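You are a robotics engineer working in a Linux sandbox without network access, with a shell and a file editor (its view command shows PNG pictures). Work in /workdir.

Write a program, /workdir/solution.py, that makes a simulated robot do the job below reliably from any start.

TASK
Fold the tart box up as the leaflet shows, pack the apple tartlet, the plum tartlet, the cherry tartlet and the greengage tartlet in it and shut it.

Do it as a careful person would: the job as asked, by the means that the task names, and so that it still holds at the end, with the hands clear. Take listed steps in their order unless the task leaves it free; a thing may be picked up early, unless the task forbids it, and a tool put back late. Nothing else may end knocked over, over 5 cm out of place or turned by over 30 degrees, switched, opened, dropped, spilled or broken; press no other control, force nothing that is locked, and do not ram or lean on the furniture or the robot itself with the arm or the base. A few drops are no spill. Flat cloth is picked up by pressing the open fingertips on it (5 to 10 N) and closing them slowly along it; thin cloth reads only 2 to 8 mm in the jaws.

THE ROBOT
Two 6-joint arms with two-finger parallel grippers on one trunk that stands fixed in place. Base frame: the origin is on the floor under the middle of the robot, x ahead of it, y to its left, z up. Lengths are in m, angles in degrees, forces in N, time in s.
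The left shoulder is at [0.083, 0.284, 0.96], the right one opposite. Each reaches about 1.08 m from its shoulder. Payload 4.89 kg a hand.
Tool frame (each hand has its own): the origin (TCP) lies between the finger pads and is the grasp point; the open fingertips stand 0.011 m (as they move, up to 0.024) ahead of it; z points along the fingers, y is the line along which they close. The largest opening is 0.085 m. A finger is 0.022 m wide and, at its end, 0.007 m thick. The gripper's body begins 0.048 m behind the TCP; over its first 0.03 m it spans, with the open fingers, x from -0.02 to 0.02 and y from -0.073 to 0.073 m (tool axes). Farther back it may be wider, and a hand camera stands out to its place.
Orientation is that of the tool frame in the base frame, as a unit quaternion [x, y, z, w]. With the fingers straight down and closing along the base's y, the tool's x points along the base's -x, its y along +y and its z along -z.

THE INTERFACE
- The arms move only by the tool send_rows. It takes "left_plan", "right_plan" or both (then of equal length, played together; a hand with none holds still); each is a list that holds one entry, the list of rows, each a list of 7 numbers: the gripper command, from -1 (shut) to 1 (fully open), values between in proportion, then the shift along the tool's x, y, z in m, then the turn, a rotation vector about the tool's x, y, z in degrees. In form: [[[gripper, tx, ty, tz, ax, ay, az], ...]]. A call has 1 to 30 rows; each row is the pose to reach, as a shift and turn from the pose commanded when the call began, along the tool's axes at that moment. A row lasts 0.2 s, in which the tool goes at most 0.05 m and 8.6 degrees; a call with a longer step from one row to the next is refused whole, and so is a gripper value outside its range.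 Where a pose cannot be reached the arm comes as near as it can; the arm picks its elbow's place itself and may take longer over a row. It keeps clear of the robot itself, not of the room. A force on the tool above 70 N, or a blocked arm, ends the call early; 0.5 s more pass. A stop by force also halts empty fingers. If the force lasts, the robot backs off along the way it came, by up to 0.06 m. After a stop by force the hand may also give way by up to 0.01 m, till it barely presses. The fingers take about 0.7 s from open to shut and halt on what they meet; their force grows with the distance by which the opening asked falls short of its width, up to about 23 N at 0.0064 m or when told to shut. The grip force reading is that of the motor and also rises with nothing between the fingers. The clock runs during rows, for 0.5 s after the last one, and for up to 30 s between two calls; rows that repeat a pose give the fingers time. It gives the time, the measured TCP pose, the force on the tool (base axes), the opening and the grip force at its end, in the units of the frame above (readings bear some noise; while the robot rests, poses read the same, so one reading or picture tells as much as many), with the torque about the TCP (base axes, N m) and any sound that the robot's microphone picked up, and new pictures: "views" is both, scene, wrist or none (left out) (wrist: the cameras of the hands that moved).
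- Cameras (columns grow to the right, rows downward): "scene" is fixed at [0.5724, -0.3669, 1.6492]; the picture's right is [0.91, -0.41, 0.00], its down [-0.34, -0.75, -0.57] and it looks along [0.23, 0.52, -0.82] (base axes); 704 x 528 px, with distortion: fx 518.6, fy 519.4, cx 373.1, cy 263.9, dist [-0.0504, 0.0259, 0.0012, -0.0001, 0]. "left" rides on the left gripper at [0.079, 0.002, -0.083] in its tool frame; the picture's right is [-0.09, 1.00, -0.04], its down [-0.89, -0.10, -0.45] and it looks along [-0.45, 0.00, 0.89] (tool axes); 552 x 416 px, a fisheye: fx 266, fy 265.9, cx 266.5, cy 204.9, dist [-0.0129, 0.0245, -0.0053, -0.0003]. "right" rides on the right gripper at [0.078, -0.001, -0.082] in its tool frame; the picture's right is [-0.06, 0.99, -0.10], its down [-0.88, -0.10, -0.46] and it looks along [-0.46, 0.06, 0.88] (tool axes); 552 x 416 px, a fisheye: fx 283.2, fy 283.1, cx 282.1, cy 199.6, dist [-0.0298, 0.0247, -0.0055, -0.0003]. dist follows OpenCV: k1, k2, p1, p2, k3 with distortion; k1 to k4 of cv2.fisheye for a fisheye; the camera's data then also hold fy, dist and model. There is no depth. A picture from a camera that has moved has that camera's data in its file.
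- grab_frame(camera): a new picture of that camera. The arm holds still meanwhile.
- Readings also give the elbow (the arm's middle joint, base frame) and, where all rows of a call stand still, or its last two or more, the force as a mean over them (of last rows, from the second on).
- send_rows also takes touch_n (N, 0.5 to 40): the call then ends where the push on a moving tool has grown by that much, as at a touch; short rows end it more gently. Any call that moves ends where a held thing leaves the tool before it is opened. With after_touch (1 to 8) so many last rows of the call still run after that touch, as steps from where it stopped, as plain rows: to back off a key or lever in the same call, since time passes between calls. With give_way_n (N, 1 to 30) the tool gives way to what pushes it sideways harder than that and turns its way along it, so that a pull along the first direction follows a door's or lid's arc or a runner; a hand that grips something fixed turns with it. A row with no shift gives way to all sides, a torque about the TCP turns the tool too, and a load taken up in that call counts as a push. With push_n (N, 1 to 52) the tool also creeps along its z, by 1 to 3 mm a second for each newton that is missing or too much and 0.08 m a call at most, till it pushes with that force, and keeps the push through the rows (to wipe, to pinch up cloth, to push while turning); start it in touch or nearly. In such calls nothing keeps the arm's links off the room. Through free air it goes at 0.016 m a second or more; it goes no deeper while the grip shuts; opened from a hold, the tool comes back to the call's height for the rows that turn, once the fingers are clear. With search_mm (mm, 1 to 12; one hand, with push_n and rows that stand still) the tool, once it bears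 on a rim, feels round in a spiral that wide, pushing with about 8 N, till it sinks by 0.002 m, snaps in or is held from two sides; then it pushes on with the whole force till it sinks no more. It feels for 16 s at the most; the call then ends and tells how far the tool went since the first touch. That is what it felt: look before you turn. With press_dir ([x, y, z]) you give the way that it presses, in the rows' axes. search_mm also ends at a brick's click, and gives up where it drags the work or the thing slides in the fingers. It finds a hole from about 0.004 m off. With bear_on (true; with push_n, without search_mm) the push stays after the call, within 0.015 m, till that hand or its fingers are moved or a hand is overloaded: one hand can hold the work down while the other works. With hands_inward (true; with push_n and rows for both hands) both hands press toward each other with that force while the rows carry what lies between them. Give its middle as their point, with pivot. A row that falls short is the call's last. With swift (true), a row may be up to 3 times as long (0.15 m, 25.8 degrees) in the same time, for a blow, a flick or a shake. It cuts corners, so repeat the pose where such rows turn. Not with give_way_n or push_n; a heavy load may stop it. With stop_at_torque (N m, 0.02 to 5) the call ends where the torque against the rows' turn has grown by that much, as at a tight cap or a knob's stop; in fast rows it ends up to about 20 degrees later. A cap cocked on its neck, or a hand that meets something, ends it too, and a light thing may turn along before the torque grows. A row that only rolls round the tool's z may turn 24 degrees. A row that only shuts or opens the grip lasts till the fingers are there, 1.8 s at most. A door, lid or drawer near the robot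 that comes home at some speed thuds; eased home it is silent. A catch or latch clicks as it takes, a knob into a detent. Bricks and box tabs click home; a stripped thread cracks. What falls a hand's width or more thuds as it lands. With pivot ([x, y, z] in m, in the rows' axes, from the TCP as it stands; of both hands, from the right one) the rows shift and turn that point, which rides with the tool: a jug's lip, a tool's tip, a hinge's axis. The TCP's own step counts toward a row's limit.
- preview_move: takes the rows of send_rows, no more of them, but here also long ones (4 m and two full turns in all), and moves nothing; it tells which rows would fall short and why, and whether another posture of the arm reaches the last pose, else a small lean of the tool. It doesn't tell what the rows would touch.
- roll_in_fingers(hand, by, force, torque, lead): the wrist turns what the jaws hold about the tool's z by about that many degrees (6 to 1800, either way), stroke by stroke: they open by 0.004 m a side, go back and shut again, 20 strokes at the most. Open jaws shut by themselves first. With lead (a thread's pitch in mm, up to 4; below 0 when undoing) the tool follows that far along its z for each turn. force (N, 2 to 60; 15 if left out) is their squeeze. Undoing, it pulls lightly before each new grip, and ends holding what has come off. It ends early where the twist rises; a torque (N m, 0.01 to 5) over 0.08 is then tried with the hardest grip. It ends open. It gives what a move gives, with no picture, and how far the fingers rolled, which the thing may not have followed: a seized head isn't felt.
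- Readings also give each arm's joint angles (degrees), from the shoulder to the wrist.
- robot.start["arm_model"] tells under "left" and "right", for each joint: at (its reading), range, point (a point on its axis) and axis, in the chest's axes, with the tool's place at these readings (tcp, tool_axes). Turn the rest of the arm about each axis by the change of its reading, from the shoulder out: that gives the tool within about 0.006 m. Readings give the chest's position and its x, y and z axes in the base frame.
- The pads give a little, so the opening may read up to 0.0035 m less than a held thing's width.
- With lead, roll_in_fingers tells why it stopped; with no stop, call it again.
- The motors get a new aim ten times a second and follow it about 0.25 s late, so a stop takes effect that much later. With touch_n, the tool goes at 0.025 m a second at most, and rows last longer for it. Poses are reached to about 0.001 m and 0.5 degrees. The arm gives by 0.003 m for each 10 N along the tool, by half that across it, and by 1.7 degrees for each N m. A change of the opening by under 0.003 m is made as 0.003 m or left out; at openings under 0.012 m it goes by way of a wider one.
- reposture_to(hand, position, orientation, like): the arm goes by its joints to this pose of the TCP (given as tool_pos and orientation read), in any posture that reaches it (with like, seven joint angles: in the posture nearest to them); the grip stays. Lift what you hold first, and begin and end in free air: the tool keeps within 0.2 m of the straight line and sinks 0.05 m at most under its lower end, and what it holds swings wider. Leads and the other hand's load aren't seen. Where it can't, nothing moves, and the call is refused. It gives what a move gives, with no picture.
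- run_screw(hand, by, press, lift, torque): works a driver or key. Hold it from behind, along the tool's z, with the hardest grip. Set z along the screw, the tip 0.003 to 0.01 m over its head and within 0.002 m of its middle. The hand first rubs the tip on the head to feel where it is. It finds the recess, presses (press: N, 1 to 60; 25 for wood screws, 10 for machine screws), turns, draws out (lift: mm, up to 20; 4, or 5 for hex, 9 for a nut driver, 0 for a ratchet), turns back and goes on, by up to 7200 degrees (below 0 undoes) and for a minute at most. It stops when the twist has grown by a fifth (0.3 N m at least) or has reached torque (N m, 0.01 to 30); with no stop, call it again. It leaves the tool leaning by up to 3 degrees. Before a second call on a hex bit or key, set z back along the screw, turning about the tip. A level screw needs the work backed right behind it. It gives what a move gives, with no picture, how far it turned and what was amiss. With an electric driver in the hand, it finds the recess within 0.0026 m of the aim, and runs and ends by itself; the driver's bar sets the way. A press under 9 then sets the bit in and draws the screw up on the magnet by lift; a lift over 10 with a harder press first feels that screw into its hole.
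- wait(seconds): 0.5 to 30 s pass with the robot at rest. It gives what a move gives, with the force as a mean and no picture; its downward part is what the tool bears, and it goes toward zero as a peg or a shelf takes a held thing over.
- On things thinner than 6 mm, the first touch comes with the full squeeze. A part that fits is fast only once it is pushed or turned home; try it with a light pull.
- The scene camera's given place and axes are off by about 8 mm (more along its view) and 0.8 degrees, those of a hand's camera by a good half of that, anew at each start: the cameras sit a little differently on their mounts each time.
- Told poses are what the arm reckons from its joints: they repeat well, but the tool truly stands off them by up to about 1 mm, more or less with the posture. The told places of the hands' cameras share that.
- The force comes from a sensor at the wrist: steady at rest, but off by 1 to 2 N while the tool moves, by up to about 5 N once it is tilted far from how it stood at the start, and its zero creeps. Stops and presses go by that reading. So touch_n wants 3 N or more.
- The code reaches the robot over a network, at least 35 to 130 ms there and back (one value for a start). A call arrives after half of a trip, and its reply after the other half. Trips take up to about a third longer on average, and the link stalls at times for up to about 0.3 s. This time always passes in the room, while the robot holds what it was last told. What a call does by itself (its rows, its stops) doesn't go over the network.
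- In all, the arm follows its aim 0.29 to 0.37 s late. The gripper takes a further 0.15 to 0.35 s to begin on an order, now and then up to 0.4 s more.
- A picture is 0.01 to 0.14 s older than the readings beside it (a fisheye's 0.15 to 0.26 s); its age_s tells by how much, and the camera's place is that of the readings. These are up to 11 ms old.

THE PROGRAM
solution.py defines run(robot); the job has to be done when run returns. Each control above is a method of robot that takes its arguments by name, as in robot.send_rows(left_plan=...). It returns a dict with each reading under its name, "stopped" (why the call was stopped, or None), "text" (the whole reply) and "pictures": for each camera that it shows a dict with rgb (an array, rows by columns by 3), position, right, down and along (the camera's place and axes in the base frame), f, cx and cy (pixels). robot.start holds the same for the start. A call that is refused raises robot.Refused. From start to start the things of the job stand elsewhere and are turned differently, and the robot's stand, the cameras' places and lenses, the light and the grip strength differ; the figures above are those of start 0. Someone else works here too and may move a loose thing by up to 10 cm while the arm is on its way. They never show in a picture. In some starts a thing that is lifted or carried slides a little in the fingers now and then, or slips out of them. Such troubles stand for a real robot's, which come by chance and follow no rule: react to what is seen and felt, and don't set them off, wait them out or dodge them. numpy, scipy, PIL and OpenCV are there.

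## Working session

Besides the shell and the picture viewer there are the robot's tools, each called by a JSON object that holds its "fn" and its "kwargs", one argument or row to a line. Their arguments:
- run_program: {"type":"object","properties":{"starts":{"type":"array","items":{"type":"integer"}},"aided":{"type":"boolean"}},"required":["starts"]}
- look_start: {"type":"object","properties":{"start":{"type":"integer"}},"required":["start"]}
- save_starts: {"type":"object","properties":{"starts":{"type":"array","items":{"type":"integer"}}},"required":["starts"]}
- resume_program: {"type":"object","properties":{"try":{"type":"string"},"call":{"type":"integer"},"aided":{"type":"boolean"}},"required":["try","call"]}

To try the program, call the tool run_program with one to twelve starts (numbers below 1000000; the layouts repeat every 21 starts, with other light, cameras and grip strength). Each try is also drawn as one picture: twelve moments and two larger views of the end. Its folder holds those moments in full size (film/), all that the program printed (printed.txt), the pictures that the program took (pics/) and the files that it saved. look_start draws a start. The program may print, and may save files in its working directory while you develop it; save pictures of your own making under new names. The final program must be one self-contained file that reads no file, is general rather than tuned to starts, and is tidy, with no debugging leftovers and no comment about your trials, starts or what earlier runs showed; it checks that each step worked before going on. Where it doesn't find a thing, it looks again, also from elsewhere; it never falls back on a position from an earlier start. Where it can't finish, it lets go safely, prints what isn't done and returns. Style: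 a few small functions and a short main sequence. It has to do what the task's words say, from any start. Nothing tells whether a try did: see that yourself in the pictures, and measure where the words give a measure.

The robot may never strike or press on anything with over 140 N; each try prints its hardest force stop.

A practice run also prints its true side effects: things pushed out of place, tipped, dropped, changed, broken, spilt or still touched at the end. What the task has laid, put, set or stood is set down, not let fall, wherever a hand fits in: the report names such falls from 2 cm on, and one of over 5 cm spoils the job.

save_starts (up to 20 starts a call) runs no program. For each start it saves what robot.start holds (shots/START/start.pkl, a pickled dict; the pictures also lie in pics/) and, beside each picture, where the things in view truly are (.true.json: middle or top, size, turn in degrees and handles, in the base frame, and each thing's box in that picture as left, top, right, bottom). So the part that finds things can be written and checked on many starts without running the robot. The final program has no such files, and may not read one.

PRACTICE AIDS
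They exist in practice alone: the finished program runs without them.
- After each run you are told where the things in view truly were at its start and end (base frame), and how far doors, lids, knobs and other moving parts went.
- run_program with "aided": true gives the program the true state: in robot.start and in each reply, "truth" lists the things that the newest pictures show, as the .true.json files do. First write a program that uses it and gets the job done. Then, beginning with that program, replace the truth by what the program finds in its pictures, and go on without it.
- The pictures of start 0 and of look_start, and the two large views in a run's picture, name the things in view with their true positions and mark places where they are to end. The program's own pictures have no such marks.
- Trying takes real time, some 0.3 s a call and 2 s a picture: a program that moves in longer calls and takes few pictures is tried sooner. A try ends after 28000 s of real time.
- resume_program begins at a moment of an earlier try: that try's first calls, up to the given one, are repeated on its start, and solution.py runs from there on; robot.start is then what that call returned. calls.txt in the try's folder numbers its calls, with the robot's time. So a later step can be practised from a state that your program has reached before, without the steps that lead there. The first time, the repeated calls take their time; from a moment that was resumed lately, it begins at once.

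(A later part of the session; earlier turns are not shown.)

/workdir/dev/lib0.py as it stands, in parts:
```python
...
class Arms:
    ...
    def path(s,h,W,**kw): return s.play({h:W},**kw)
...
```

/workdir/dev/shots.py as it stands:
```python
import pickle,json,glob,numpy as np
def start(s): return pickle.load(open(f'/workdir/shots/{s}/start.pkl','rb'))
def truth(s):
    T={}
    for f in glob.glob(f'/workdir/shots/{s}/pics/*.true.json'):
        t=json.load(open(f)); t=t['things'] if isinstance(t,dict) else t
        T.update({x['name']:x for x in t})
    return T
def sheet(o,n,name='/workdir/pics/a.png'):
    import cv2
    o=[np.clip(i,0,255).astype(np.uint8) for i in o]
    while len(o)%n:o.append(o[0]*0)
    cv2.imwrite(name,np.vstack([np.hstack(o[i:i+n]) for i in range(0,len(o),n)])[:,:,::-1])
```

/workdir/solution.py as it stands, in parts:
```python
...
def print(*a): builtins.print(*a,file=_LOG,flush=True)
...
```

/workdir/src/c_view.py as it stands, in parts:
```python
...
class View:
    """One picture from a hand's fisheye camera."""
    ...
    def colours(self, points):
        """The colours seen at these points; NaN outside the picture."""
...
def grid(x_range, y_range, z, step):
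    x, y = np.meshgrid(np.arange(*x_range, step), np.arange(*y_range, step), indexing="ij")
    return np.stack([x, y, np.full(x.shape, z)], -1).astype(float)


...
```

```bash
cd /workdir && diff <(cat dev/lib0.py dev/prim.py) runs/018_start20/solution.py | grep '^>' | cut -c3-; echo ------; cat dev/e10.py; echo -----; cat dev/e11.py; echo -----; cat dev/e12.py; echo ----; for r in 033 034; do diff <(cat dev/lib0.py dev/prim.py) runs/${r}_start20/solution.py | grep '^>' | cut -c3-; echo ----; done; cat dev/out.sh dev/last.py
```

```text
def front_up(A,B,h):
    R=B.ori(180)
    A.go(h,B(0,-162,70),R,.07); A.go(h,B(0,-162,6))
    A.path(h,[(B(0,-150,6),),(B(0,-135,16),),(B(0,-122,22),)],step=.004); info(A,B,'pushed',h)
    A.go(h,B(0,-142,22),g=0,step=.004,hold=3); info(A,B,'pinched',h); A.see()
    W=[]
    for a in np.arange(0,96,5):
        t=np.radians(a); s=np.radians((a+90)/2); W.append((B(0,-84-51*np.cos(t)-7*np.cos(s),22+51*np.sin(t)+7*np.sin(s)-2),))
    A.path(h,W,hold=10); info(A,B,'raised',h); A.see()
    A.go(h,g=.06,hold=2); A.go(h,B(0,-110,125)); A.see('rel')
def roll(A,B,h):
    A.go(h,*jaw(B,-140,125,50,20)); A.go(h,*jaw(B,-140,80,50,20))
    A.path(h,[jaw(B,y,z,50,20) for y,z in((-86,85),(-60,80),(-42,65))],step=.01,hold=2); info(A,B,'fwd',h); A.see('',('scene',h))
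    A.path(h,[jaw(B,-42,45,50,15),jaw(B,-42,25,50,5),jaw(B,-42,10,50,0)],step=.006,hold=2); info(A,B,'down',h); A.see('',('scene',h))
    for w in(40,30,20,12,0):
        A.go(h,*jaw(B,-86+max(w,5.5),8,w),hold=3); info(A,B,'close',h)
    A.see('',('scene',h))
def run(robot):
    A=Arms(robot); B=A.box(); z=B.o[2]=.737
    A.go(L,B(0,150,150))
    hold(A,B,Rr,0,-45,B.ori(180,30,-90))
    for sx in(1,-1):
        az=0 if sx>0 else 180
        lift(A,B,L,(79*sx,35),az,51,90)
        over(A,B,L,(79*sx,35),az,51,90,15,140); A.see('rel')
    for sx in(1,-1):
        ear(A,B,L,sx,1,B.ori(90,5,90))
    A.go(L,B(0,150,150)); free(A,Rr,.1); A.go(Rr,B(0,-150,100))
    B=getbox(A,z)
    hold(A,B,L,0,42,B.ori(90,22,90))
    for sx in(1,-1):
        ear(A,B,Rr,sx,-1,B.ori(270,12,-90))
    B=getbox(A,z)
    lift(A,B,Rr,(0,-142),-90,48.5,180,upto=70,N=10,dbg=True); A.see('rel')
    front_up(A,B,Rr)
    roll(A,B,Rr)
------
def run(robot):
    A=Arms(robot); z=.737; B=getbox(A,z); h=Rr
    wt=A.T['wall top']['now']>15
    A.go(h,*corner(B,-150,120,15,45)); A.go(h,*corner(B,-140,72,15,45))
    K=((58,27,10),(75,35,18),(87,45,22),(87,65,25),(87,80,25)) if wt else ((48,2,20),(65,4,40),(85,6,60),(88,7,76),(88,7,92))
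    A.path(h,[onwall(B,*k,30,15,45) for k in K],step=.01,hold=2); info(A,B,'r',h); A.see('',(h,))
    roll2(A,B)
-----
def run(robot):
    A=Arms(robot); z=.737; B=getbox(A,z,('scene',L)); h=Rr
    A.go(L,A.tip(L)+B.R@[0,-.001,-.002],hold=2); info(A,B,'l',L)
    press(A,L,-Z,20); info(A,B,'l',L)
    A.path(h,[corner(B,-100,45,42),corner(B,-100,75,30),corner(B,-73,75,10)])
    A.go(h,*corner(B,-73,60,10),hold=2); info(A,B,'r',h); info(A,B,'l',L)
    for f in(20,32,44,56):
        press(A,h,-Z,f,most=.004); info(A,B,'r',h); info(A,B,'l',L); A.see('',(L,))
    A.wait(3); A.see('',(L,))
    A.go(h,A.tip(h)+Z*.06); A.see('',(L,))
    A.go(L,A.tip(L)+Z*.012)
    A.go(L,*lcorner(B,-30,30)); A.wait(3); A.see('',(L,'scene'))
-----
def run(robot):
    A=Arms(robot); z=.737
    A.go(L,A.tip(L)+Z*.1); A.go(L,A.tip(L)+[0,.3,.03],ori(90)); B=getbox(A,z,('scene',L))
    hold(A,B,Rr,0,170,B.ori(180,30,-90))
    for sx in(1,-1):
        az=0 if sx>0 else 180
        lift(A,B,L,(74.6*sx,240),az,43,90)
        over(A,B,L,(74.6*sx,240),az,43,90,15,150); A.see('rel',(L,))
    lift(A,B,L,(0,293),90,44,180)
    over(A,B,L,(0,293),90,44,180,15,155); A.see('rel',(L,'scene'))
    free(A,Rr,.1); A.see()
----
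def run(robot):
    A=Arms(robot); z=.737; B=getbox(A,z)
    A.go(Rr,*corner(B,-68,90,30)); A.go(Rr,*corner(B,-68,62,30),hold=2); press(A,Rr,-Z,18); info(A,B,'r',Rr)
    p,R,g=onlid(B,33,0,140,off=5); A.go(L,B(-150,330,150),B.ori(135,55,135),0); A.go(L,B(0,340,110),R,0); A.go(L,p+B.R@Y*.06)
    A.go(L,p); A.see('',(L,))
    for k in((40,45,50,55),(60,65,70,75),(80,85,90)):
        A.path(L,[onlid(B,a,0,138) for a in k],hold=2); info(A,B,'l',L); A.see('up',(L,))
    for k in((10,20),(30,40)):
        A.path(L,[onlid(B,89,a,125) for a in k],step=.008,hold=2); info(A,B,'l',L); info(A,B,'r',Rr); A.see('',(L,))
    A.go(Rr,*corner(B,-140,90,30))
    for k in((50,60),(70,),(78,),(84,),(90,),(92,)):
        A.path(L,[onlid(B,89,a,125) for a in k],step=.008,hold=2); info(A,B,'l',L); A.see('',('scene',Rr))
        if np.linalg.norm(A.F(L))>25: break
    A.wait(5); A.go(L,A.tip(L)+Z*.08); A.wait(4); A.see('',('scene',Rr,L))
----
def run(robot):
    A=Arms(robot); z=.737; B=getbox(A,z)
    A.path(L,[onlid(B,89,a,125) for a in(30,20,10,0)]+[onlid(B,a,0,138) for a in(80,70,62)],hold=2); A.see('',('scene',L))
    A.path(Rr,[corner(B,-70,80,30),corner(B,-110,70,42),corner(B,-105,40,42),corner(B,-86,40,42)])
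    A.path(L,[onlid(B,a,0,138) for a in(70,80,90)]+[onlid(B,89,a,125) for a in(10,20,30,40)]); A.see('',('scene',Rr))
    for k in((50,60),(70,),(78,),(84,),(90,),(92,)):
        A.path(L,[onlid(B,89,a,125) for a in k],step=.008,hold=2); info(A,B,'l',L); A.see('',('scene',Rr))
        if np.linalg.norm(A.F(L))>25: break
    A.wait(5); A.go(L,A.tip(L)+Z*.08,step=.008); A.wait(4); A.see('',('scene',Rr,L))
----
#!/bin/bash
cd /workdir; for d in $(ls -d runs/* | tail -${1:-1}); do echo $d; cat $(find $d -name log.txt) | cut -c1-400; done; date
import sys,glob,cv2,numpy as np
d=sorted(glob.glob('/workdir/runs/*'))[-1] if len(sys.argv)<3 or sys.argv[2]=='-' else glob.glob('/workdir/runs/'+sys.argv[2]+'*')[0]
f=sorted(glob.glob(d+'/pics/*.png')); f=eval('f['+sys.argv[1]+']') if ':' in sys.argv[1] else [f[int(i)] for i in sys.argv[1].split(',')]
o=[]
for p in f:
    im=cv2.resize(cv2.imread(p),(600,450)); cv2.putText(im,p.split('/')[-1][:-4],(5,20),0,.7,(0,255,255),2); o.append(im)
n=min(3,len(o))
while len(o)%n:o.append(o[0]*0)
cv2.imwrite('/workdir/pics/a.png',np.vstack([np.hstack(o[i:i+n]) for i in range(0,len(o),n)]))
```

View /workdir/pics/a.png

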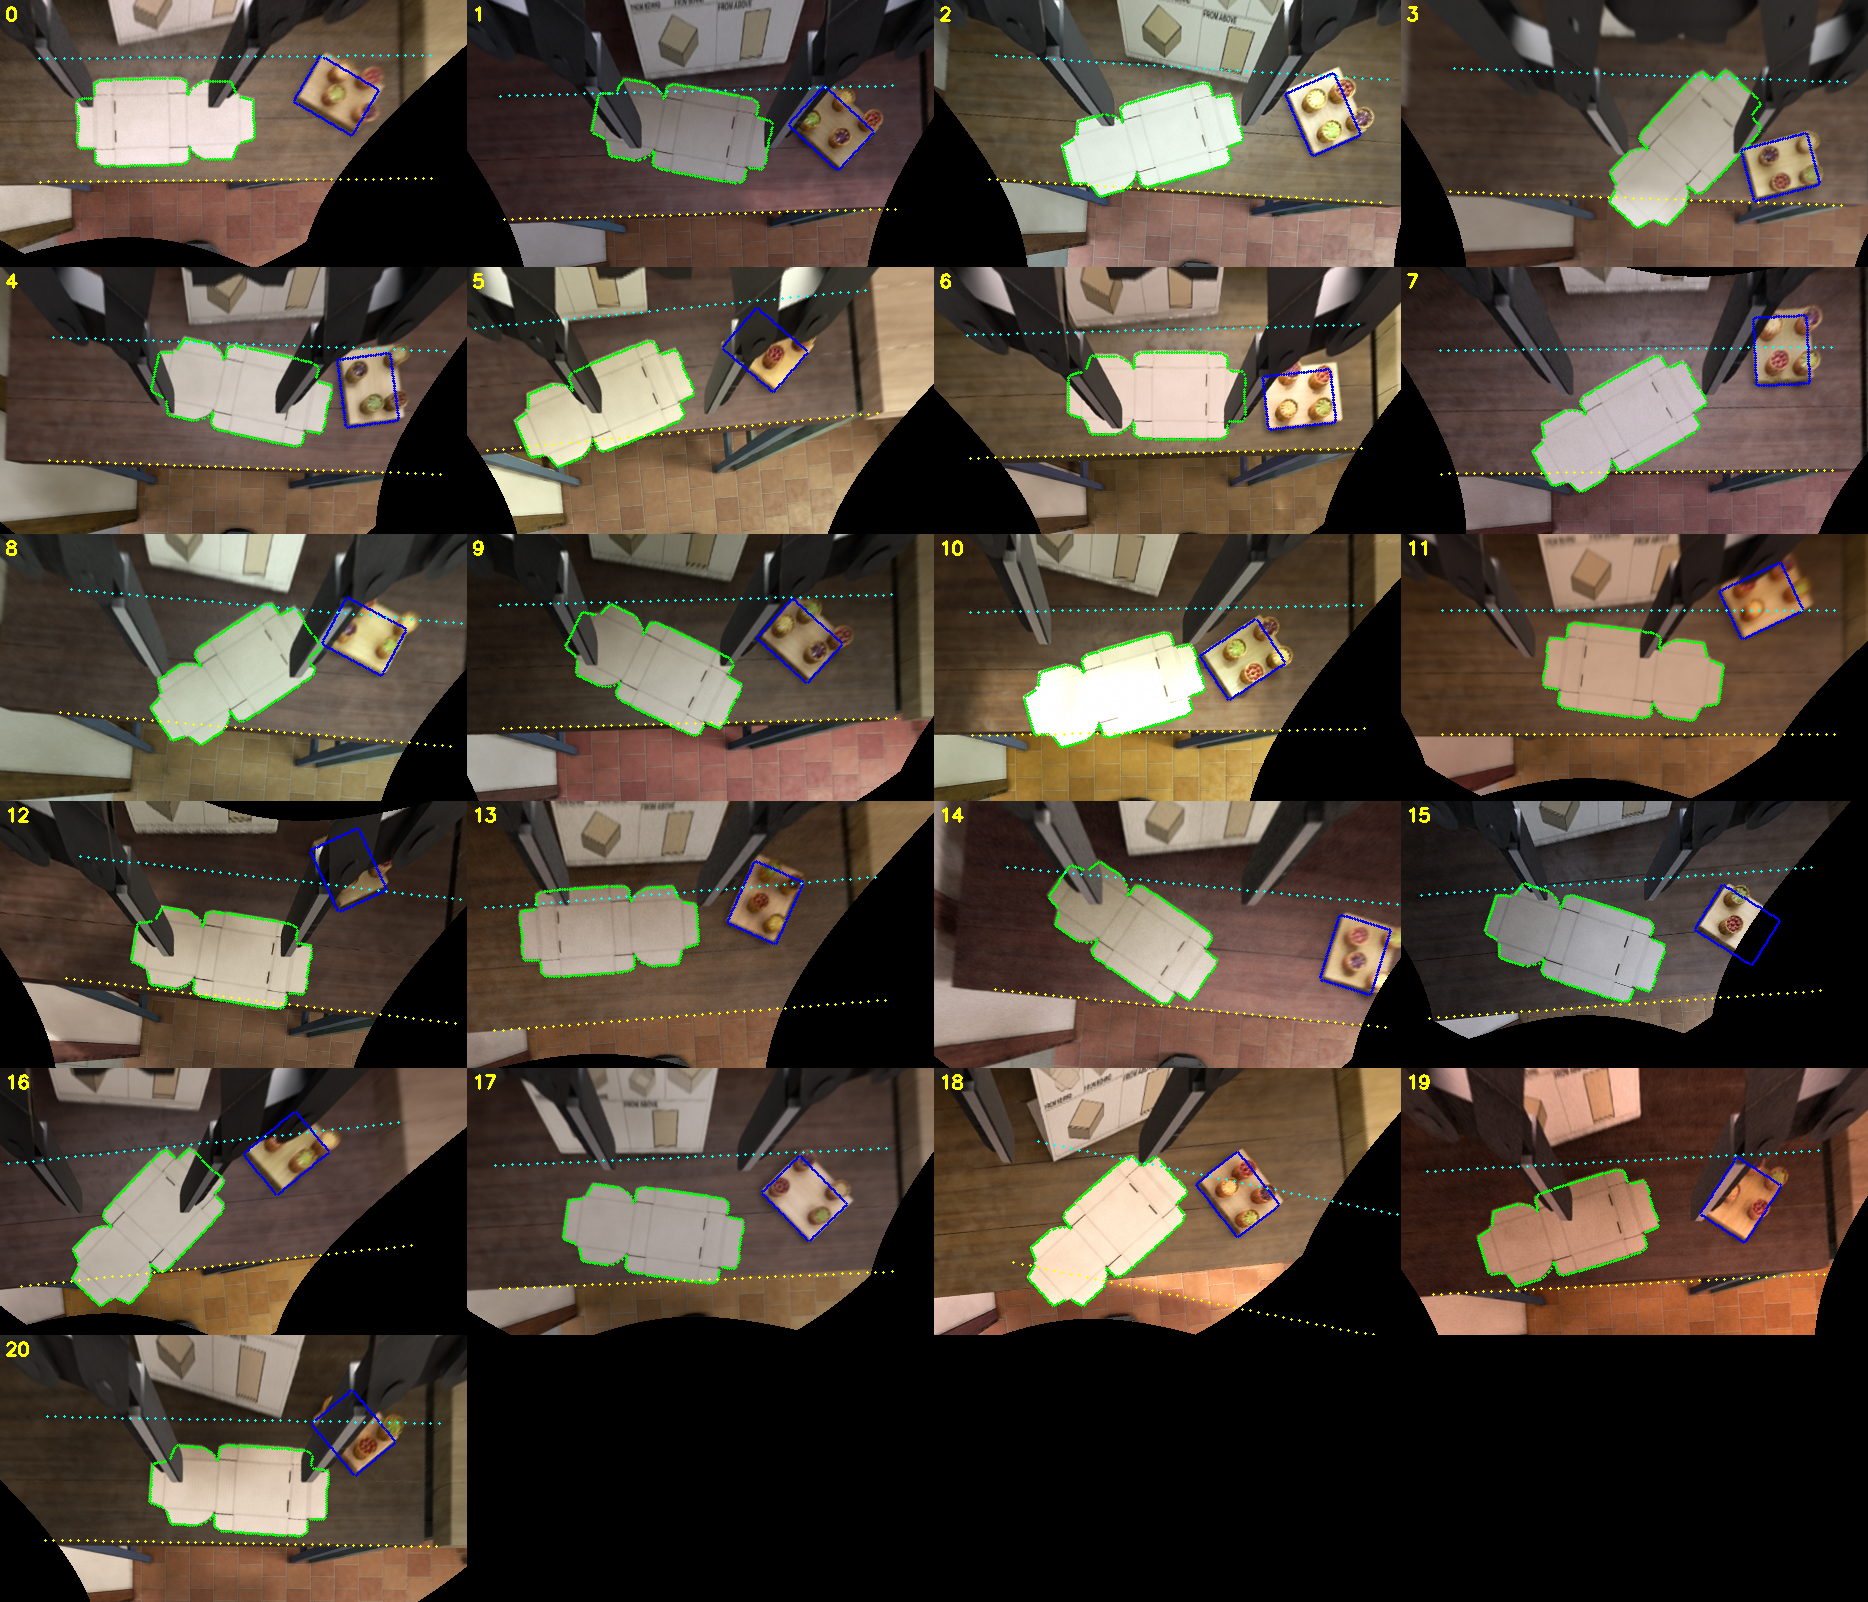

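```bash
cd /workdir && python3 dev/t1.py 21 40 && cp pics/a.png pics/b.png && cat > /tmp/t.py <<'E'
import sys; sys.path.insert(0,'/workdir/dev')
from shots import *
exec(open('/workdir/src/a_head.py').read()+open('/workdir/src/c_view.py').read())
class H: mount=np.zeros(6)
o=[]
for s in (18,39,5):
    st=start(s)
    for c in ('left','right'):
        G=grid((400,1200),(-550,850),746,2.5)
        o.append(np.nan_to_num(View(st['pictures'][c],H()).colours(G))[::-1,::-1])
    o.append(cv2.resize(st['pictures']['scene']['rgb'],o[0].shape[1::-1]))
sheet(o,3)
E
python3 /tmp/t.py
```

```text
21 [ 0.2 -1.4] -0.4 0.75 board None 0.45 edge [645. 156. 738.] 0.5 2.1
22 [ 0.4 -5. ] -0.0 0.71 board [-1.9 -2.6] 0.6 edge [549. 169. 746.] 2.0 2.2
23 [-0.4  3.8] 0.6 0.63 board [-3.3  7.9] 0.5 edge [622. 106. 746.] -4.0 2.3
24 [3.8 0.1] -0.5 0.71 board [-0.4  0.4] 0.65 edge [603. 129. 742.] -2.0 2.1
25 [ 0.4 -1.5] -0.2 0.87 board None 0.47 edge [597. 129. 732.] -2.0 2.1
26 [ 2.5 -3.3] -0.2 0.81 board None 0.43 edge [707. 224. 736.] 6.0 2.1
27 [-1.3 -2.1] -0.3 0.79 board [-4.1 -0.1] 0.33 edge [639. 172. 736.] 2.0 2.0
28 [-0.7 -0.9] -0.3 0.92 board None 0.55 edge [570. 150. 748.] 0.0 2.0
29 [-0.3 -1.6] -0.3 0.76 board None 0.44 edge [622.  96. 732.] -5.0 1.9
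30 [1.2 2.6] 1.1 0.75 board [3.  3.1] 0.58 edge [629. 183. 730.] 3.0 2.0
31 [ 2.5 -6.8] 0.7 0.87 board None 0.49 edge [594. 166. 740.] 1.5 2.1
32 [1.6 0.2] 0.7 0.86 board None 0.37 edge [594. 160. 732.] 1.0 2.2
33 [-0.4  0.4] -0.1 0.81 board None 0.35 edge [603.  92. 740.] -5.5 2.0
34 [ 2.  -1.3] -0.3 0.88 board None 0.38 edge [560. 189. 738.] 4.0 2.2
35 [ 0.7 -0.5] -0.2 0.9 board [3.3 6.6] 0.49 edge [576.  95. 732.] -5.5 2.1
36 [ 2.6 -4.5] -0.2 0.83 board [ 0.5 -4.7] 0.32 edge [594. 207. 748.] 5.5 2.1
37 [ 3.4 -3.8] -0.1 0.78 board None 0.5 edge [609. 209. 738.] 5.5 2.0
38 [-2.9 -1.2] 0.3 0.67 board [0.9 2.1] 0.56 edge [566. 185. 736.] 3.5 2.2
39 [-3.7  2.1] 0.3 0.77 board [-3.3  3.7] 0.68 edge [572. 215. 746.] 6.5 2.2
```

View /workdir/pics/a.png

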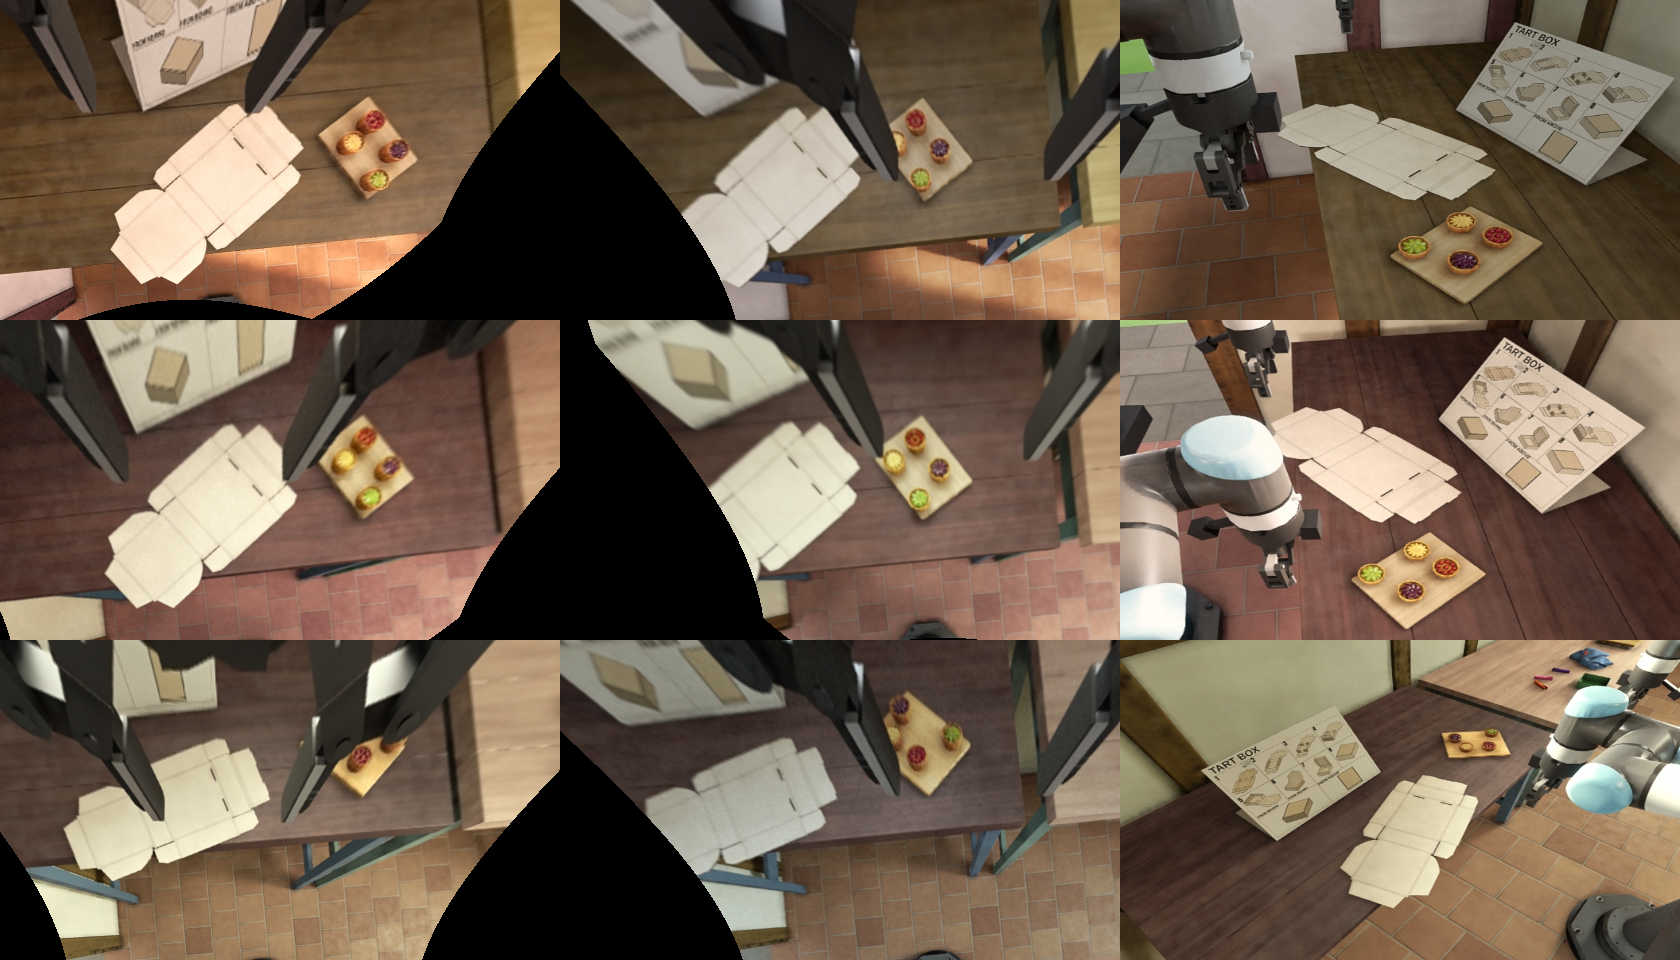

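```bash
cd /workdir && cat $(find runs -name log.txt) runs/*/printed.txt | grep '^   >' | sed 's/[0-9.-]\+/N/g' | cut -c1-330 | sort | uniq -c | sort -rn | head -40; head -30 runs/018_start20/calls.txt | cut -c1-200; ls runs/018_start20 runs/036_start20
```

```text
      8    > ['stops so far: N, the hardest at N N']
      6    > ['stopped in row N (right hand): the held thing left the tool; the commanded pose is now the measured one']
      6    > ['right hand out of reach, approached as far as the arm can: row N (row N: joint N at its end (N is at the shoulder); short by N m and N degrees)']
      5    > ['stops so far: N, the hardest at N N', 'stopped in row N (right hand): the force on the tool passed its limit at N N (the readings are from after the stop); the commanded pose is now the me']
      4    > ['stopped in row N (left hand): the held thing left the tool; the commanded pose is now the measured one']
      4    > ['left hand out of reach, approached as far as the arm can: row N (row N: joint N at its end (N is at the shoulder); short by N m and N degrees)']
      4    > ["stopped in row N (right hand): the force on the tool changed by as much as was asked; the commanded pose now lies on the row's line, as far along as the tool got"]
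      1    > []
      1    > ['stops so far: N, the hardest at N N', 'stopped in row N (right hand): the force on the tool passed its limit at N N (the readings are from after the stop); the commanded pose is now the m']
      1    > ['stops so far: N, the hardest at N N', 'stopped in row N (left hand): the force on the tool passed its limit at N N (the readings are from after the stop); the commanded pose is now the measured one']
      1    > ['heard: click, click']
      1    > ["stopped in row N (left hand): the force on the tool changed by as much as was asked; the commanded pose now lies on the row's line, as far along as the tool got"]
1 1.9 s send_rows
2 4.6 s send_rows
3 5.6 s send_rows
4 6.7 s send_rows
5 9.2 s send_rows
6 13.1 s send_rows
7 14.6 s send_rows
8 15.8 s send_rows
9 17.1 s send_rows
10 18.8 s send_rows
11 20.1 s send_rows
12 21.3 s send_rows
13 25.4 s send_rows
14 26.4 s send_rows
15 27.3 s send_rows
16 28.1 s send_rows
17 32.8 s send_rows
18 38.4 s wait
19 40.4 s send_rows
20 40.5 s grab_frame
21 42.5 s send_rows
22 44.1 s send_rows
23 45.3 s send_rows
24 46.6 s send_rows
25 47.9 s send_rows
26 49.5 s send_rows
27 50.8 s send_rows
28 54.9 s send_rows
29 56.6 s send_rows
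30 57.6 s send_rows
runs/018_start20:
calls.txt
film
film.png
log.txt
pics
printed.txt
solution.py

runs/036_start20:
calls.txt
film
film.png
log.txt
pics
printed.txt
solution.py
```

```bash
cd /workdir && cat $(find runs/018_start20 -name log.txt) | cut -c1-220; for r in 026 029 030 032; do echo == $r;  cat $(find runs/${r}_start20 -name log.txt) | cut -c1-220; done
```

```text
#5 hold right cmd [  0.1 -44.9   3.4] meas [  0.1 -44.9   3.4] F [-9.3 -2.6 38.9] w 0.0 51.6
#12 edge left cmd [127.   35.   -2.6] meas [133.7  35.3   0. ] F [19.6 -0.2  0.2] w 0.0 55.4
#13 lifted left cmd [108.   35.3  34.9] meas [112.1  35.6  40. ] F [10.6 -0.5  7.6] w 0.0 55.1
   > ['left hand out of reach, approached as far as the arm can: row 1 (row 1: joint 3 at its end (1 is at the shoulder); short by 0.01 m and 0.0 degrees)']
   > ['left hand out of reach, approached as far as the arm can: row 1 (row 1: joint 3 at its end (1 is at the shoulder); short by 0.01 m and 1.0 degrees)']
   > ['left hand out of reach, approached as far as the arm can: row 1 (row 1: joint 3 at its end (1 is at the shoulder); short by 0.01 m and 0.0 degrees)']
#18 over left cmd [54.  35.  30.3] meas [54.5 35.4 31.9] F [2.5 1.2 2.8] w 0.0 55.1
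#20 rel BOX ([0.731, 0.065, 0.738], -4.0, 0) RBE=-1.4 RFE=-1.4 RS=78.7
#27 edge left cmd [-128.6   35.    -2.3] meas [-133.8   34.8   -0.1] F [-19.1   2.4   9.7] w 0.0 54.6
#28 lifted left cmd [-108.9   34.8   35.9] meas [-112.1   35.4   38.6] F [-13.4   4.3  10. ] w 0.0 55.0
#33 over left cmd [-54.   35.   30.3] meas [-53.5  34.4  31.9] F [-1.2 -0.1  3.4] w 0.0 55.5
#35 rel BOX ([0.733, 0.065, 0.738], -4.0, 0) LBE=-0.6 LFE=-0.6 LS=78.3 RBE=-1.4 RFE=-1.4 RS=78.6
#39 ear left cmd [44.5 55.  14. ] meas [44.7 54.7 14.7] F [-0.5  0.9 -0.5] w 0.0 55.0
#44 ear left cmd [-44.5  55.   14. ] meas [-43.7  53.9  14. ] F [ 0.8  0.8 -0.1] w 0.0 55.4
#49  BOX ([0.734, 0.065, 0.739], -4.0, 0) LBE=84.5 LFE=-0.6 LS=75.2 RBE=81.5 RFE=-1.3
#53 hold left cmd [ 0.3 41.7  6.1] meas [ 0.3 41.7  6.1] F [-10.8  -0.1  37.6] w 0.0 60.7
#57 ear right cmd [ 44.6 -54.9  14. ] meas [ 45.2 -55.8  13.9] F [0.2 0.3 0.3] w 0.0 51.4
#62 ear right cmd [-44.6 -54.9  14. ] meas [-44.5 -55.5  13.4] F [ 1.2 -0.5  0.8] w 0.0 51.2
#64  BOX ([0.735, 0.065, 0.738], -5.0, 0) LBE=84.5 LFE=82.5 LS=77.5 RBE=81.5 RFE=81.9 RS=77.0
#68 edge right cmd [  -0.  -191.5   -1. ] meas [  -0.3 -196.     0.2] F [ -1.9 -10.6   5.2] w 0.0 51.1
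#69 lifted right cmd [  -0.3 -162.4   40.2] meas [  -0.2 -164.7   45.4] F [-2.  -7.3 10.9] w 0.0 51.1
#70  BOX ([0.736, 0.065, 0.738], -5.0, 0) IW=59.7 LBE=84.5 LFE=82.5 LS=77.5 RBE=81.5 RFE=81.9 RS=77.0 WT=8.4
#72 rel BOX ([0.736, 0.065, 0.738], -5.0, 0) IW=28.0 LBE=84.5 LFE=82.5 LS=77.5 RBE=81.5 RFE=81.9 RS=77.0 WT=1.2
#75 pushed right cmd [   0. -122.   22.] meas [   0.4 -123.1   22.2] F [ 0.4 -3.2  2.3] w 0.0708 2.3
#76 pinched right cmd [   0. -142.   22.] meas [  -0.1 -141.5   22.1] F [2.2 2.3 1.1] w 0.0028 64.9
#77  BOX ([0.736, 0.065, 0.738], -5.0, 0) FW=4.1 IW=76.5 LBE=84.5 LFE=82.5 LS=77.5 RBE=81.4 RFE=81.9 RS=77.0 WT=8.8
#78 raised right cmd [ -0.  -79.2  77.8] meas [  0.4 -80.8  75. ] F [ 2.7 -3.3 -7.1] w 0.0028 65.2
#79  BOX ([0.736, 0.066, 0.739], -5.0, 0) FW=93.1 IW=-1.5 LBE=84.5 LFE=102.6 LS=76.3 RBE=81.4 RFE=102.0 RS=75.8 WT=-1.2
#82 rel BOX ([0.736, 0.066, 0.738], -5.0, 0) FW=48.4 IW=23.0 LBE=84.5 LFE=82.5 LS=76.3 RBE=81.4 RFE=81.9 RS=75.8 WT=1.9
#85 fwd right cmd [ -0.  -65.5  56.4] meas [  0.2 -64.9  58.6] F [ 1.5 -0.6  5.9] w 0.0516 1.8
#87  BOX ([0.736, 0.066, 0.738], -5.0, 0) FW=89.2 IW=68.9 LBE=84.5 LFE=89.4 LS=76.8 RBE=81.4 RFE=91.8 RS=76.1 WT=7.0
#88 down right cmd [  0. -67.  10.] meas [  1.5 -67.   18.9] F [-2.2 -3.  17.1] w 0.0532 7.0
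#90  BOX ([0.736, 0.066, 0.738], -5.0, 0) FW=90.8 IW=85.0 LBE=84.5 LFE=91.6 LS=78.2 RBE=81.4 RFE=94.0 RS=78.3 WT=7.2
#91 close right cmd [  0. -66.   8.] meas [  1.4 -70.5  17. ] F [ -3.4 -15.3  20.1] w 0.046 35.2
#92 close right cmd [  0. -71.   8.] meas [  1.3 -73.8  16.4] F [-2.9 -9.5 19.5] w 0.0404 39.5
#93 close right cmd [ -0. -76.   8.] meas [  1.4 -74.6  16.3] F [ 1.8  4.3 16.7] w 0.0384 41.9
#94 close right cmd [  0. -80.   8.] meas [  1.4 -75.2  16.3] F [ 3.2 12.5 15.4] w 0.038 38.0
#95 close right cmd [  0.  -80.5   8. ] meas [  1.2 -76.8  16.9] F [ 2.   8.9 17.7] w 0.0368 42.9
#97  BOX ([0.736, 0.065, 0.738], -5.0, 0) FW=88.7 IW=118.0 LBE=84.5 LFE=89.3 LS=82.8 RBE=81.4 RFE=89.3 RS=82.8 WT=-4.0
   > ['stopped in row 2 (right hand): the held thing left the tool; the commanded pose is now the measured one']
#102 rel BOX ([0.736, 0.065, 0.738], -5.0, 0) FW=50.4 IW=69.7 LBE=84.4 LFE=82.5 LS=78.7 RBE=81.4 RFE=81.9 RS=79.1 WT=2.5
== 026
#1  BOX ([0.736, 0.066, 0.738], -5.0, 0) FW=48.4 IW=23.0 LBE=84.5 LFE=82.5 LS=76.3 RBE=81.4 RFE=81.9 RS=75.8 WT=1.9
#4 r right cmd [ 45.  -61.3  60.7] meas [ 45.3 -64.1  66. ] F [ 0.  -9.7 10.6] w 0.0 60.7
#5  BOX ([0.736, 0.066, 0.738], -5.0, 0) FW=91.2 IW=63.2 LBE=84.5 LFE=92.8 LS=76.8 RBE=81.4 RFE=94.7 RS=76.3 WT=9.7
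#9 take left cmd [ -0.  -49.8  57.3] meas [  0.3 -49.6  61.5] F [-1.  -1.1  7.5] w 0.0 55.1
#11  BOX ([0.736, 0.066, 0.738], -5.0, 0) FW=91.0 IW=83.3 LBE=84.5 LFE=92.6 LS=78.7 RBE=81.4 RFE=94.7 RS=78.8 WT=10.3
#13 back right cmd [  0.  -90.7  37.3] meas [ -0.5 -90.4  36.7] F [ 1.8  1.  -0.3] w 0.0 50.6
#14  BOX ([0.736, 0.066, 0.738], -5.0, 0) FW=90.9 IW=85.3 LBE=84.5 LFE=92.4 LS=79.1 RBE=81.4 RFE=94.4 RS=79.3 WT=10.4
#15 roll left cmd [ -0.  -53.8  45.3] meas [  0.2 -52.9  51.2] F [-5.   1.  11.5] w 0.0 54.9
#16  BOX ([0.736, 0.066, 0.738], -5.0, 0) FW=89.6 IW=99.1 LBE=84.5 LFE=89.5 LS=80.1 RBE=81.4 RFE=90.8 RS=81.0 WT=9.2
#17 roll left cmd [ -0.  -54.8  37.3] meas [  0.3 -54.5  45. ] F [-3.9  1.3 14.6] w 0.0 55.4
#18  BOX ([0.736, 0.066, 0.738], -5.0, 0) FW=89.9 IW=105.0 LBE=84.5 LFE=90.1 LS=81.7 RBE=81.4 RFE=90.2 RS=82.0 WT=14.1
#19 roll left cmd [ -0.  -58.8  24.3] meas [  1.9 -56.1  36.8] F [-2.9  5.4 22.6] w 0.0 61.4
#20  BOX ([0.736, 0.066, 0.738], -5.0, 0) FW=89.2 IW=108.8 LBE=84.4 LFE=89.5 LS=83.5 RBE=81.4 RFE=89.5 RS=83.6 WT=24.5
#21 roll left cmd [ -0.  -64.8  15.3] meas [  3.3 -59.2  26.6] F [ 0.1 10.8 20. ] w 0.0 54.8
#22  BOX ([0.736, 0.066, 0.738], -5.0, 0) FW=89.1 IW=111.2 LBE=84.4 LFE=89.4 LS=85.3 RBE=81.4 RFE=89.4 RS=85.3 WT=37.4
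#23 roll left cmd [  0.  -70.8   9.3] meas [  2.5 -67.4  12.9] F [3.6 6.4 4.6] w 0.0 54.9
#24  BOX ([0.736, 0.063, 0.738], -5.0, 0) FW=89.6 IW=114.4 LBE=84.4 LFE=89.6 LS=87.0 RBE=81.4 RFE=89.6 RS=87.0 WT=52.0
#25 roll left cmd [  0.  -74.8   7.3] meas [  1.2 -73.3   8.6] F [0.8 3.6 1.1] w 0.0 55.0
#26  BOX ([0.736, 0.063, 0.738], -5.0, 0) FW=90.5 IW=120.5 LBE=84.4 LFE=89.9 LS=87.6 RBE=81.4 RFE=89.9 RS=87.6 WT=55.6
#27 roll left cmd [  0.  -78.8   5.3] meas [  1.6 -76.    7.1] F [0.9 6.7 2.5] w 0.0 55.3
#28  BOX ([0.736, 0.062, 0.738], -5.0, 0) FW=90.5 IW=120.1 LBE=84.4 LFE=90.0 LS=87.7 RBE=81.4 RFE=90.0 RS=87.7 WT=59.3
== 029
#2  BOX ([0.736, 0.062, 0.738], -5.0, 0) FW=90.5 IW=120.0 LBE=84.4 LFE=90.0 LS=87.7 RBE=81.4 RS=87.7 WT=59.4
#3 l left cmd [  1.2 -73.7   4.9] meas [  0.8 -73.1   5.6] F [1.2 7.  3.4] w 0.0 55.4
#5 l left cmd [  1.2 -73.7  -2.7] meas [  0.8 -73.1   5.3] F [-3.4  7.5 20.2] w 0.0 55.1
#7 r right cmd [ -0.  -79.9  58.8] meas [ -0.2 -78.3  61.9] F [ 0.5 -1.5  5.6] w 0.0 50.7
#7 l left cmd [  1.2 -73.7  -2.7] meas [  0.8 -73.2   5.3] F [-2.2  7.7 19.5] w 0.0 55.2
#12 r right cmd [ -0.  -79.9  46. ] meas [  0.5 -79.5  56.4] F [-2.6 -7.1 20.5] w 0.0 61.2
#12 l left cmd [  1.2 -73.7  -2.7] meas [  0.9 -73.1   5.4] F [-1.1  9.3 17.8] w 0.0 54.1
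#13  BOX ([0.736, 0.062, 0.738], -5.0, 0) FW=90.5 IW=118.9 LBE=84.4 LFE=90.0 LS=88.0 RBE=81.4 RS=88.0 WT=60.2
#16 r right cmd [ -0.  -79.9  39. ] meas [  0.8 -79.2  55.4] F [-6.3 -6.8 31.3] w 0.0 60.9
#16 l left cmd [  1.2 -73.7  -2.7] meas [  1.1 -73.2   5.5] F [ 0.3  9.4 16.5] w 0.0 54.4
#17  BOX ([0.736, 0.062, 0.738], -5.0, 0) FW=90.3 IW=107.3 LBE=84.4 LFE=89.8 LS=88.4 RBE=81.4 RS=88.4 WT=72.4
   > ['heard: click, click']
#20 r right cmd [ -0.  -79.9  31.1] meas [  0.8 -78.8  54.4] F [-7.6 -8.2 44.8] w 0.0 60.9
#20 l left cmd [  1.2 -73.7  -2.7] meas [  1.1 -73.1   5.6] F [ 1.4  8.9 15.9] w 0.0 54.6
#21  BOX ([0.737, 0.062, 0.738], -5.0, 0) FW=90.4 IW=100.2 LBE=84.4 LFE=89.9 LS=88.8 RBE=81.4 RS=88.8 WT=79.8
#25 r right cmd [ -0.  -79.9  24.4] meas [  0.9 -78.4  53.8] F [-11.4 -10.7  56. ] w 0.0 60.8
#25 l left cmd [  1.2 -73.7  -2.7] meas [  1.3 -73.2   5.6] F [ 2.9  9.1 15. ] w 0.0 54.8
#26  BOX ([0.737, 0.062, 0.738], -5.0, 0) FW=90.5 IW=93.2 LBE=84.4 LFE=90.0 LS=89.1 RBE=81.4 RS=89.1 WT=87.3
#28  BOX ([0.737, 0.062, 0.738], -5.0, 0) FW=90.5 IW=91.6 LBE=84.4 LFE=90.0 LS=89.2 RBE=81.4 RS=89.2 WT=88.9
#30  BOX ([0.737, 0.062, 0.738], -5.0, 0) FW=89.5 IW=91.7 LBE=84.4 LFE=89.6 LS=89.2 RBE=81.4 RS=89.2 WT=88.7
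#35  BOX ([0.736, 0.058, 0.739], -5.0, 0) FW=89.4 IW=92.0 LBE=84.3 LFE=89.6 LS=89.2 RBE=81.3 RS=89.2 WT=87.2
== 030
#4  BOX ([0.736, 0.058, 0.739], -5.0, 0) FW=89.4 IW=92.0 LBE=84.3 LFE=89.6 LS=89.2 RBE=81.3 RS=89.2 WT=87.2
#8 hold right cmd [ -0.1 169.7   3.5] meas [ -0.1 169.7   3.5] F [-9.2 -7.1 38.5] w 0.0 50.3
#13 edge left cmd [115.1 240.   -1. ] meas [121.3 239.7   0.9] F [19.  -0.2 -0.1] w 0.0 54.7
#14 lifted left cmd [ 99.3 239.7  29.7] meas [103.5 239.9  33.5] F [10.6  0.6  6.7] w 0.0 55.1
#19 over left cmd [ 52.  240.   20.3] meas [ 52.4 240.2  21.6] F [ 0.4 -0.2  3.5] w 0.0 55.5
#21 rel BOX ([0.736, 0.058, 0.739], -5.0, 0) IW=92.0 LBE=84.3 LS=89.2 RBE=81.3 RLW=84.5 RS=89.2 WT=87.2
#27 edge left cmd [-115.1  240.    -1. ] meas [-121.8  239.8   -0.3] F [-19.6   2.3   8.8] w 0.0 55.2
#28 lifted left cmd [-99.5 239.8  28. ] meas [-103.9  240.3   31.9] F [-15.1   3.   11.6] w 0.0 54.7
#33 over left cmd [-52.  240.   20.3] meas [-51.8 240.   21.8] F [-1.9  0.6  3.3] w 0.0 55.5
#35 rel BOX ([0.736, 0.058, 0.739], -5.0, 0) IW=92.0 LBE=84.3 LLW=84.0 LS=89.2 RBE=81.3 RLW=84.5 RS=89.2 WT=87.2
#41 edge left cmd [  0.  332.3  -1. ] meas [ -0.  340.   -0.2] F [-2.1 18.9  2.1] w 0.0 55.2
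#42 lifted left cmd [ -0.  316.7  28.1] meas [ -0.2 321.7  33.5] F [-5.3 11.7 10.1] w 0.0 54.9
#47 over left cmd [  0.  268.   18.1] meas [  0.  268.8  18.6] F [-0.4  0.9  2.3] w 0.0 55.4
#50 rel BOX ([0.737, 0.058, 0.739], -5.0, 0) IW=92.0 LBE=84.3 LLW=84.0 LS=89.1 LF=88.3 RBE=81.3 RLW=84.5 RS=89.1
#52  BOX ([0.737, 0.058, 0.739], -5.0, 0) LBE=84.3 LLW=84.0 LS=89.1 LF=88.3 RBE=81.3 RLW=84.5 RS=89.1 WT=87.2
== 032
#1  BOX ([0.737, 0.058, 0.739], -5.0, 0) LBE=84.3 LLW=84.0 LS=89.1 LF=88.3 RBE=81.3 RLW=84.5 RS=89.1 WT=87.2
#5 hold right cmd [ -0.3 169.7   3.3] meas [ -0.3 169.7   3.3] F [-7.9 -6.5 37.2] w 0.0 50.4
#9 over left cmd [ -0.  267.2  16.4] meas [ -0.8 267.1  18.1] F [0.2 2.8 1.5] w 0.0 54.8
#11 rel BOX ([0.737, 0.058, 0.739], -5.0, 0) IW=92.0 LBE=84.3 LLW=84.0 LS=89.1 LF=91.3 RBE=81.3 RLW=84.4 RS=89.1
#15 over left cmd [ -0.  264.3   6.1] meas [ -0.7 263.8   7.8] F [-1.4  1.1  2.3] w 0.0 55.0
#17 rel BOX ([0.737, 0.058, 0.739], -5.0, 0) IW=92.0 LBE=84.3 LLW=83.9 LS=89.1 LF=102.7 RBE=81.3 RLW=84.4 RS=89.1
#22 pinch right cmd [-79.  25.  24.] meas [-78.6  25.1  24.3] F [1.7 1.3 0.8] w 0.0028 64.9
#27  BOX ([0.736, 0.058, 0.777], -5.0, 1) BW=-2.2 FW=89.4 IW=92.0 LBE=84.3 LLW=83.9 LS=89.4 L=-0.9 LF=102.7 RBE=81.3 RS=89.1 WT=87.1
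#29 down right cmd [-79.  25.  21.] meas [-76.5  25.2  27.2] F [ 4.3  1.1 12.8] w 0.0028 65.2
#29  left cmd [-64. 120.  14.] meas [-65.4 119.7  15. ] F [-4.8  1.3 -1.8] w 0.0 54.5
#31  BOX ([0.739, 0.058, 0.741], -6.0, 2) BW=47.7 FW=89.5 IW=97.1 LBE=86.1 LLW=83.9 LS=89.0 LF=102.7 RBE=85.7 RS=88.6 WT=82.1
#33 down right cmd [-79.  25.  21.] meas [-78.1  24.8  25. ] F [1.7 0.1 9.4] w 0.0028 65.2
#33  left cmd [-64.   96.5  43.5] meas [-65.3  96.3  44.4] F [-2.2  2.   2.3] w 0.0 60.6
#35  BOX ([0.738, 0.058, 0.74], -5.0, 1) BW=89.1 IW=97.1 LBE=89.5 LLW=83.9 LS=89.2 L=0.9 LF=102.7 RBE=89.5 RLW=84.4 RS=88.7
#40  BOX ([0.737, 0.058, 0.738], -5.0, 0) BW=36.7 IW=97.1 LBE=84.9 LLW=83.9 LS=89.3 L=-0.8 LF=102.6 RBE=84.2 RS=88.7 WT=82.1
```

```bash
cd /workdir && cat > /tmp/t.py <<'E'
import sys; sys.path.insert(0,'/workdir/dev')
from shots import *
st=start(0)
print(st.keys())
for h in('left','right'):
    m=st['arm_model'][h]; print(m)
E
python3 /tmp/t.py; grep -l preview runs/*/solution.py; for d in $(grep -l preview runs/*/solution.py); do d=$(dirname $d); tail -25 $d/solution.py; cat $d/log.txt $d/printed.txt 2>/dev/null | cut -c1-200 | head -30; done
```

```text
dict_keys(['stopped', 'text', 't', 'left_tool_pos', 'left_orientation', 'left_wrist_force', 'left_ft_torque', 'left_opening', 'left_gripper_force', 'left_joint angles', 'left_elbow', 'right_tool_pos', 'right_orientation', 'right_wrist_force', 'right_ft_torque', 'right_opening', 'right_gripper_force', 'right_joint angles', 'right_elbow', 'chest position', 'chest axes', 'pictures', 'arm_model'])
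{'at': [-9.46, 16.25, 0.0, 88.33, 104.57, 89.98, -9.36], 'range': [[-170.0, 170.0], [-95.0, 112.0], [0.0, 0.0], [2.0, 164.0], [-66.0, 273.0], [-170.0, 170.0], [-175.0, 175.0]], 'point': [[0.06, 0.42, 0.0], [0.0827, 0.2839, 0.0], [0.0827, 0.2839, 0.0], [0.1785, 0.4327, 0.408], [0.5527, 0.495, 0.3093], [0.5736, 0.3698, 0.3093], [0.6722, 0.3862, 0.2092]], 'axis': [[0.0, 0.0, -1.0], [-0.1644, 0.9864, 0.0], [0.0, 0.0, 0.0], [-0.1644, 0.9864, 0.0], [0.1644, -0.9864, 0.0], [0.9864, 0.1644, -0.0004], [0.0003, 0.0004, 1.0]], 'slides': [False, False, False, False, False, False, False], 'tcp': [0.6721, 0.3861, 0.0672], 'tool_axes': [[-1.0, -0.0017, 0.0003], [-0.0017, 1.0, -0.0004], [-0.0003, -0.0004, -1.0]]}
{'at': [4.46, 9.75, 0.0, 94.11, 103.86, 90.0, 4.44], 'range': [[-170.0, 170.0], [-95.0, 112.0], [0.0, 0.0], [2.0, 164.0], [-66.0, 273.0], [-170.0, 170.0], [-175.0, 175.0]], 'point': [[0.06, -0.42, 0.0], [0.0493, -0.2824, 0.0], [0.0493, -0.2824, 0.0], [0.1312, -0.4074, 0.4189], [0.5107, -0.3778, 0.3249], [0.5008, -0.2512, 0.3249], [0.6005, -0.2434, 0.2249]], 'axis': [[0.0, 0.0, 1.0], [-0.0778, 0.997, 0.0], [0.0, 0.0, 0.0], [-0.0778, 0.997, 0.0], [0.0778, -0.997, 0.0], [-0.997, -0.0778, 0.0001], [-0.0001, -0.0001, -1.0]], 'slides': [False, False, False, False, False, False, False], 'tcp': [0.6005, -0.2434, 0.0829], 'tool_axes': [[-1.0, -0.0005, 0.0001], [-0.0005, 1.0, -0.0001], [-0.0001, -0.0001, -1.0]]}
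```

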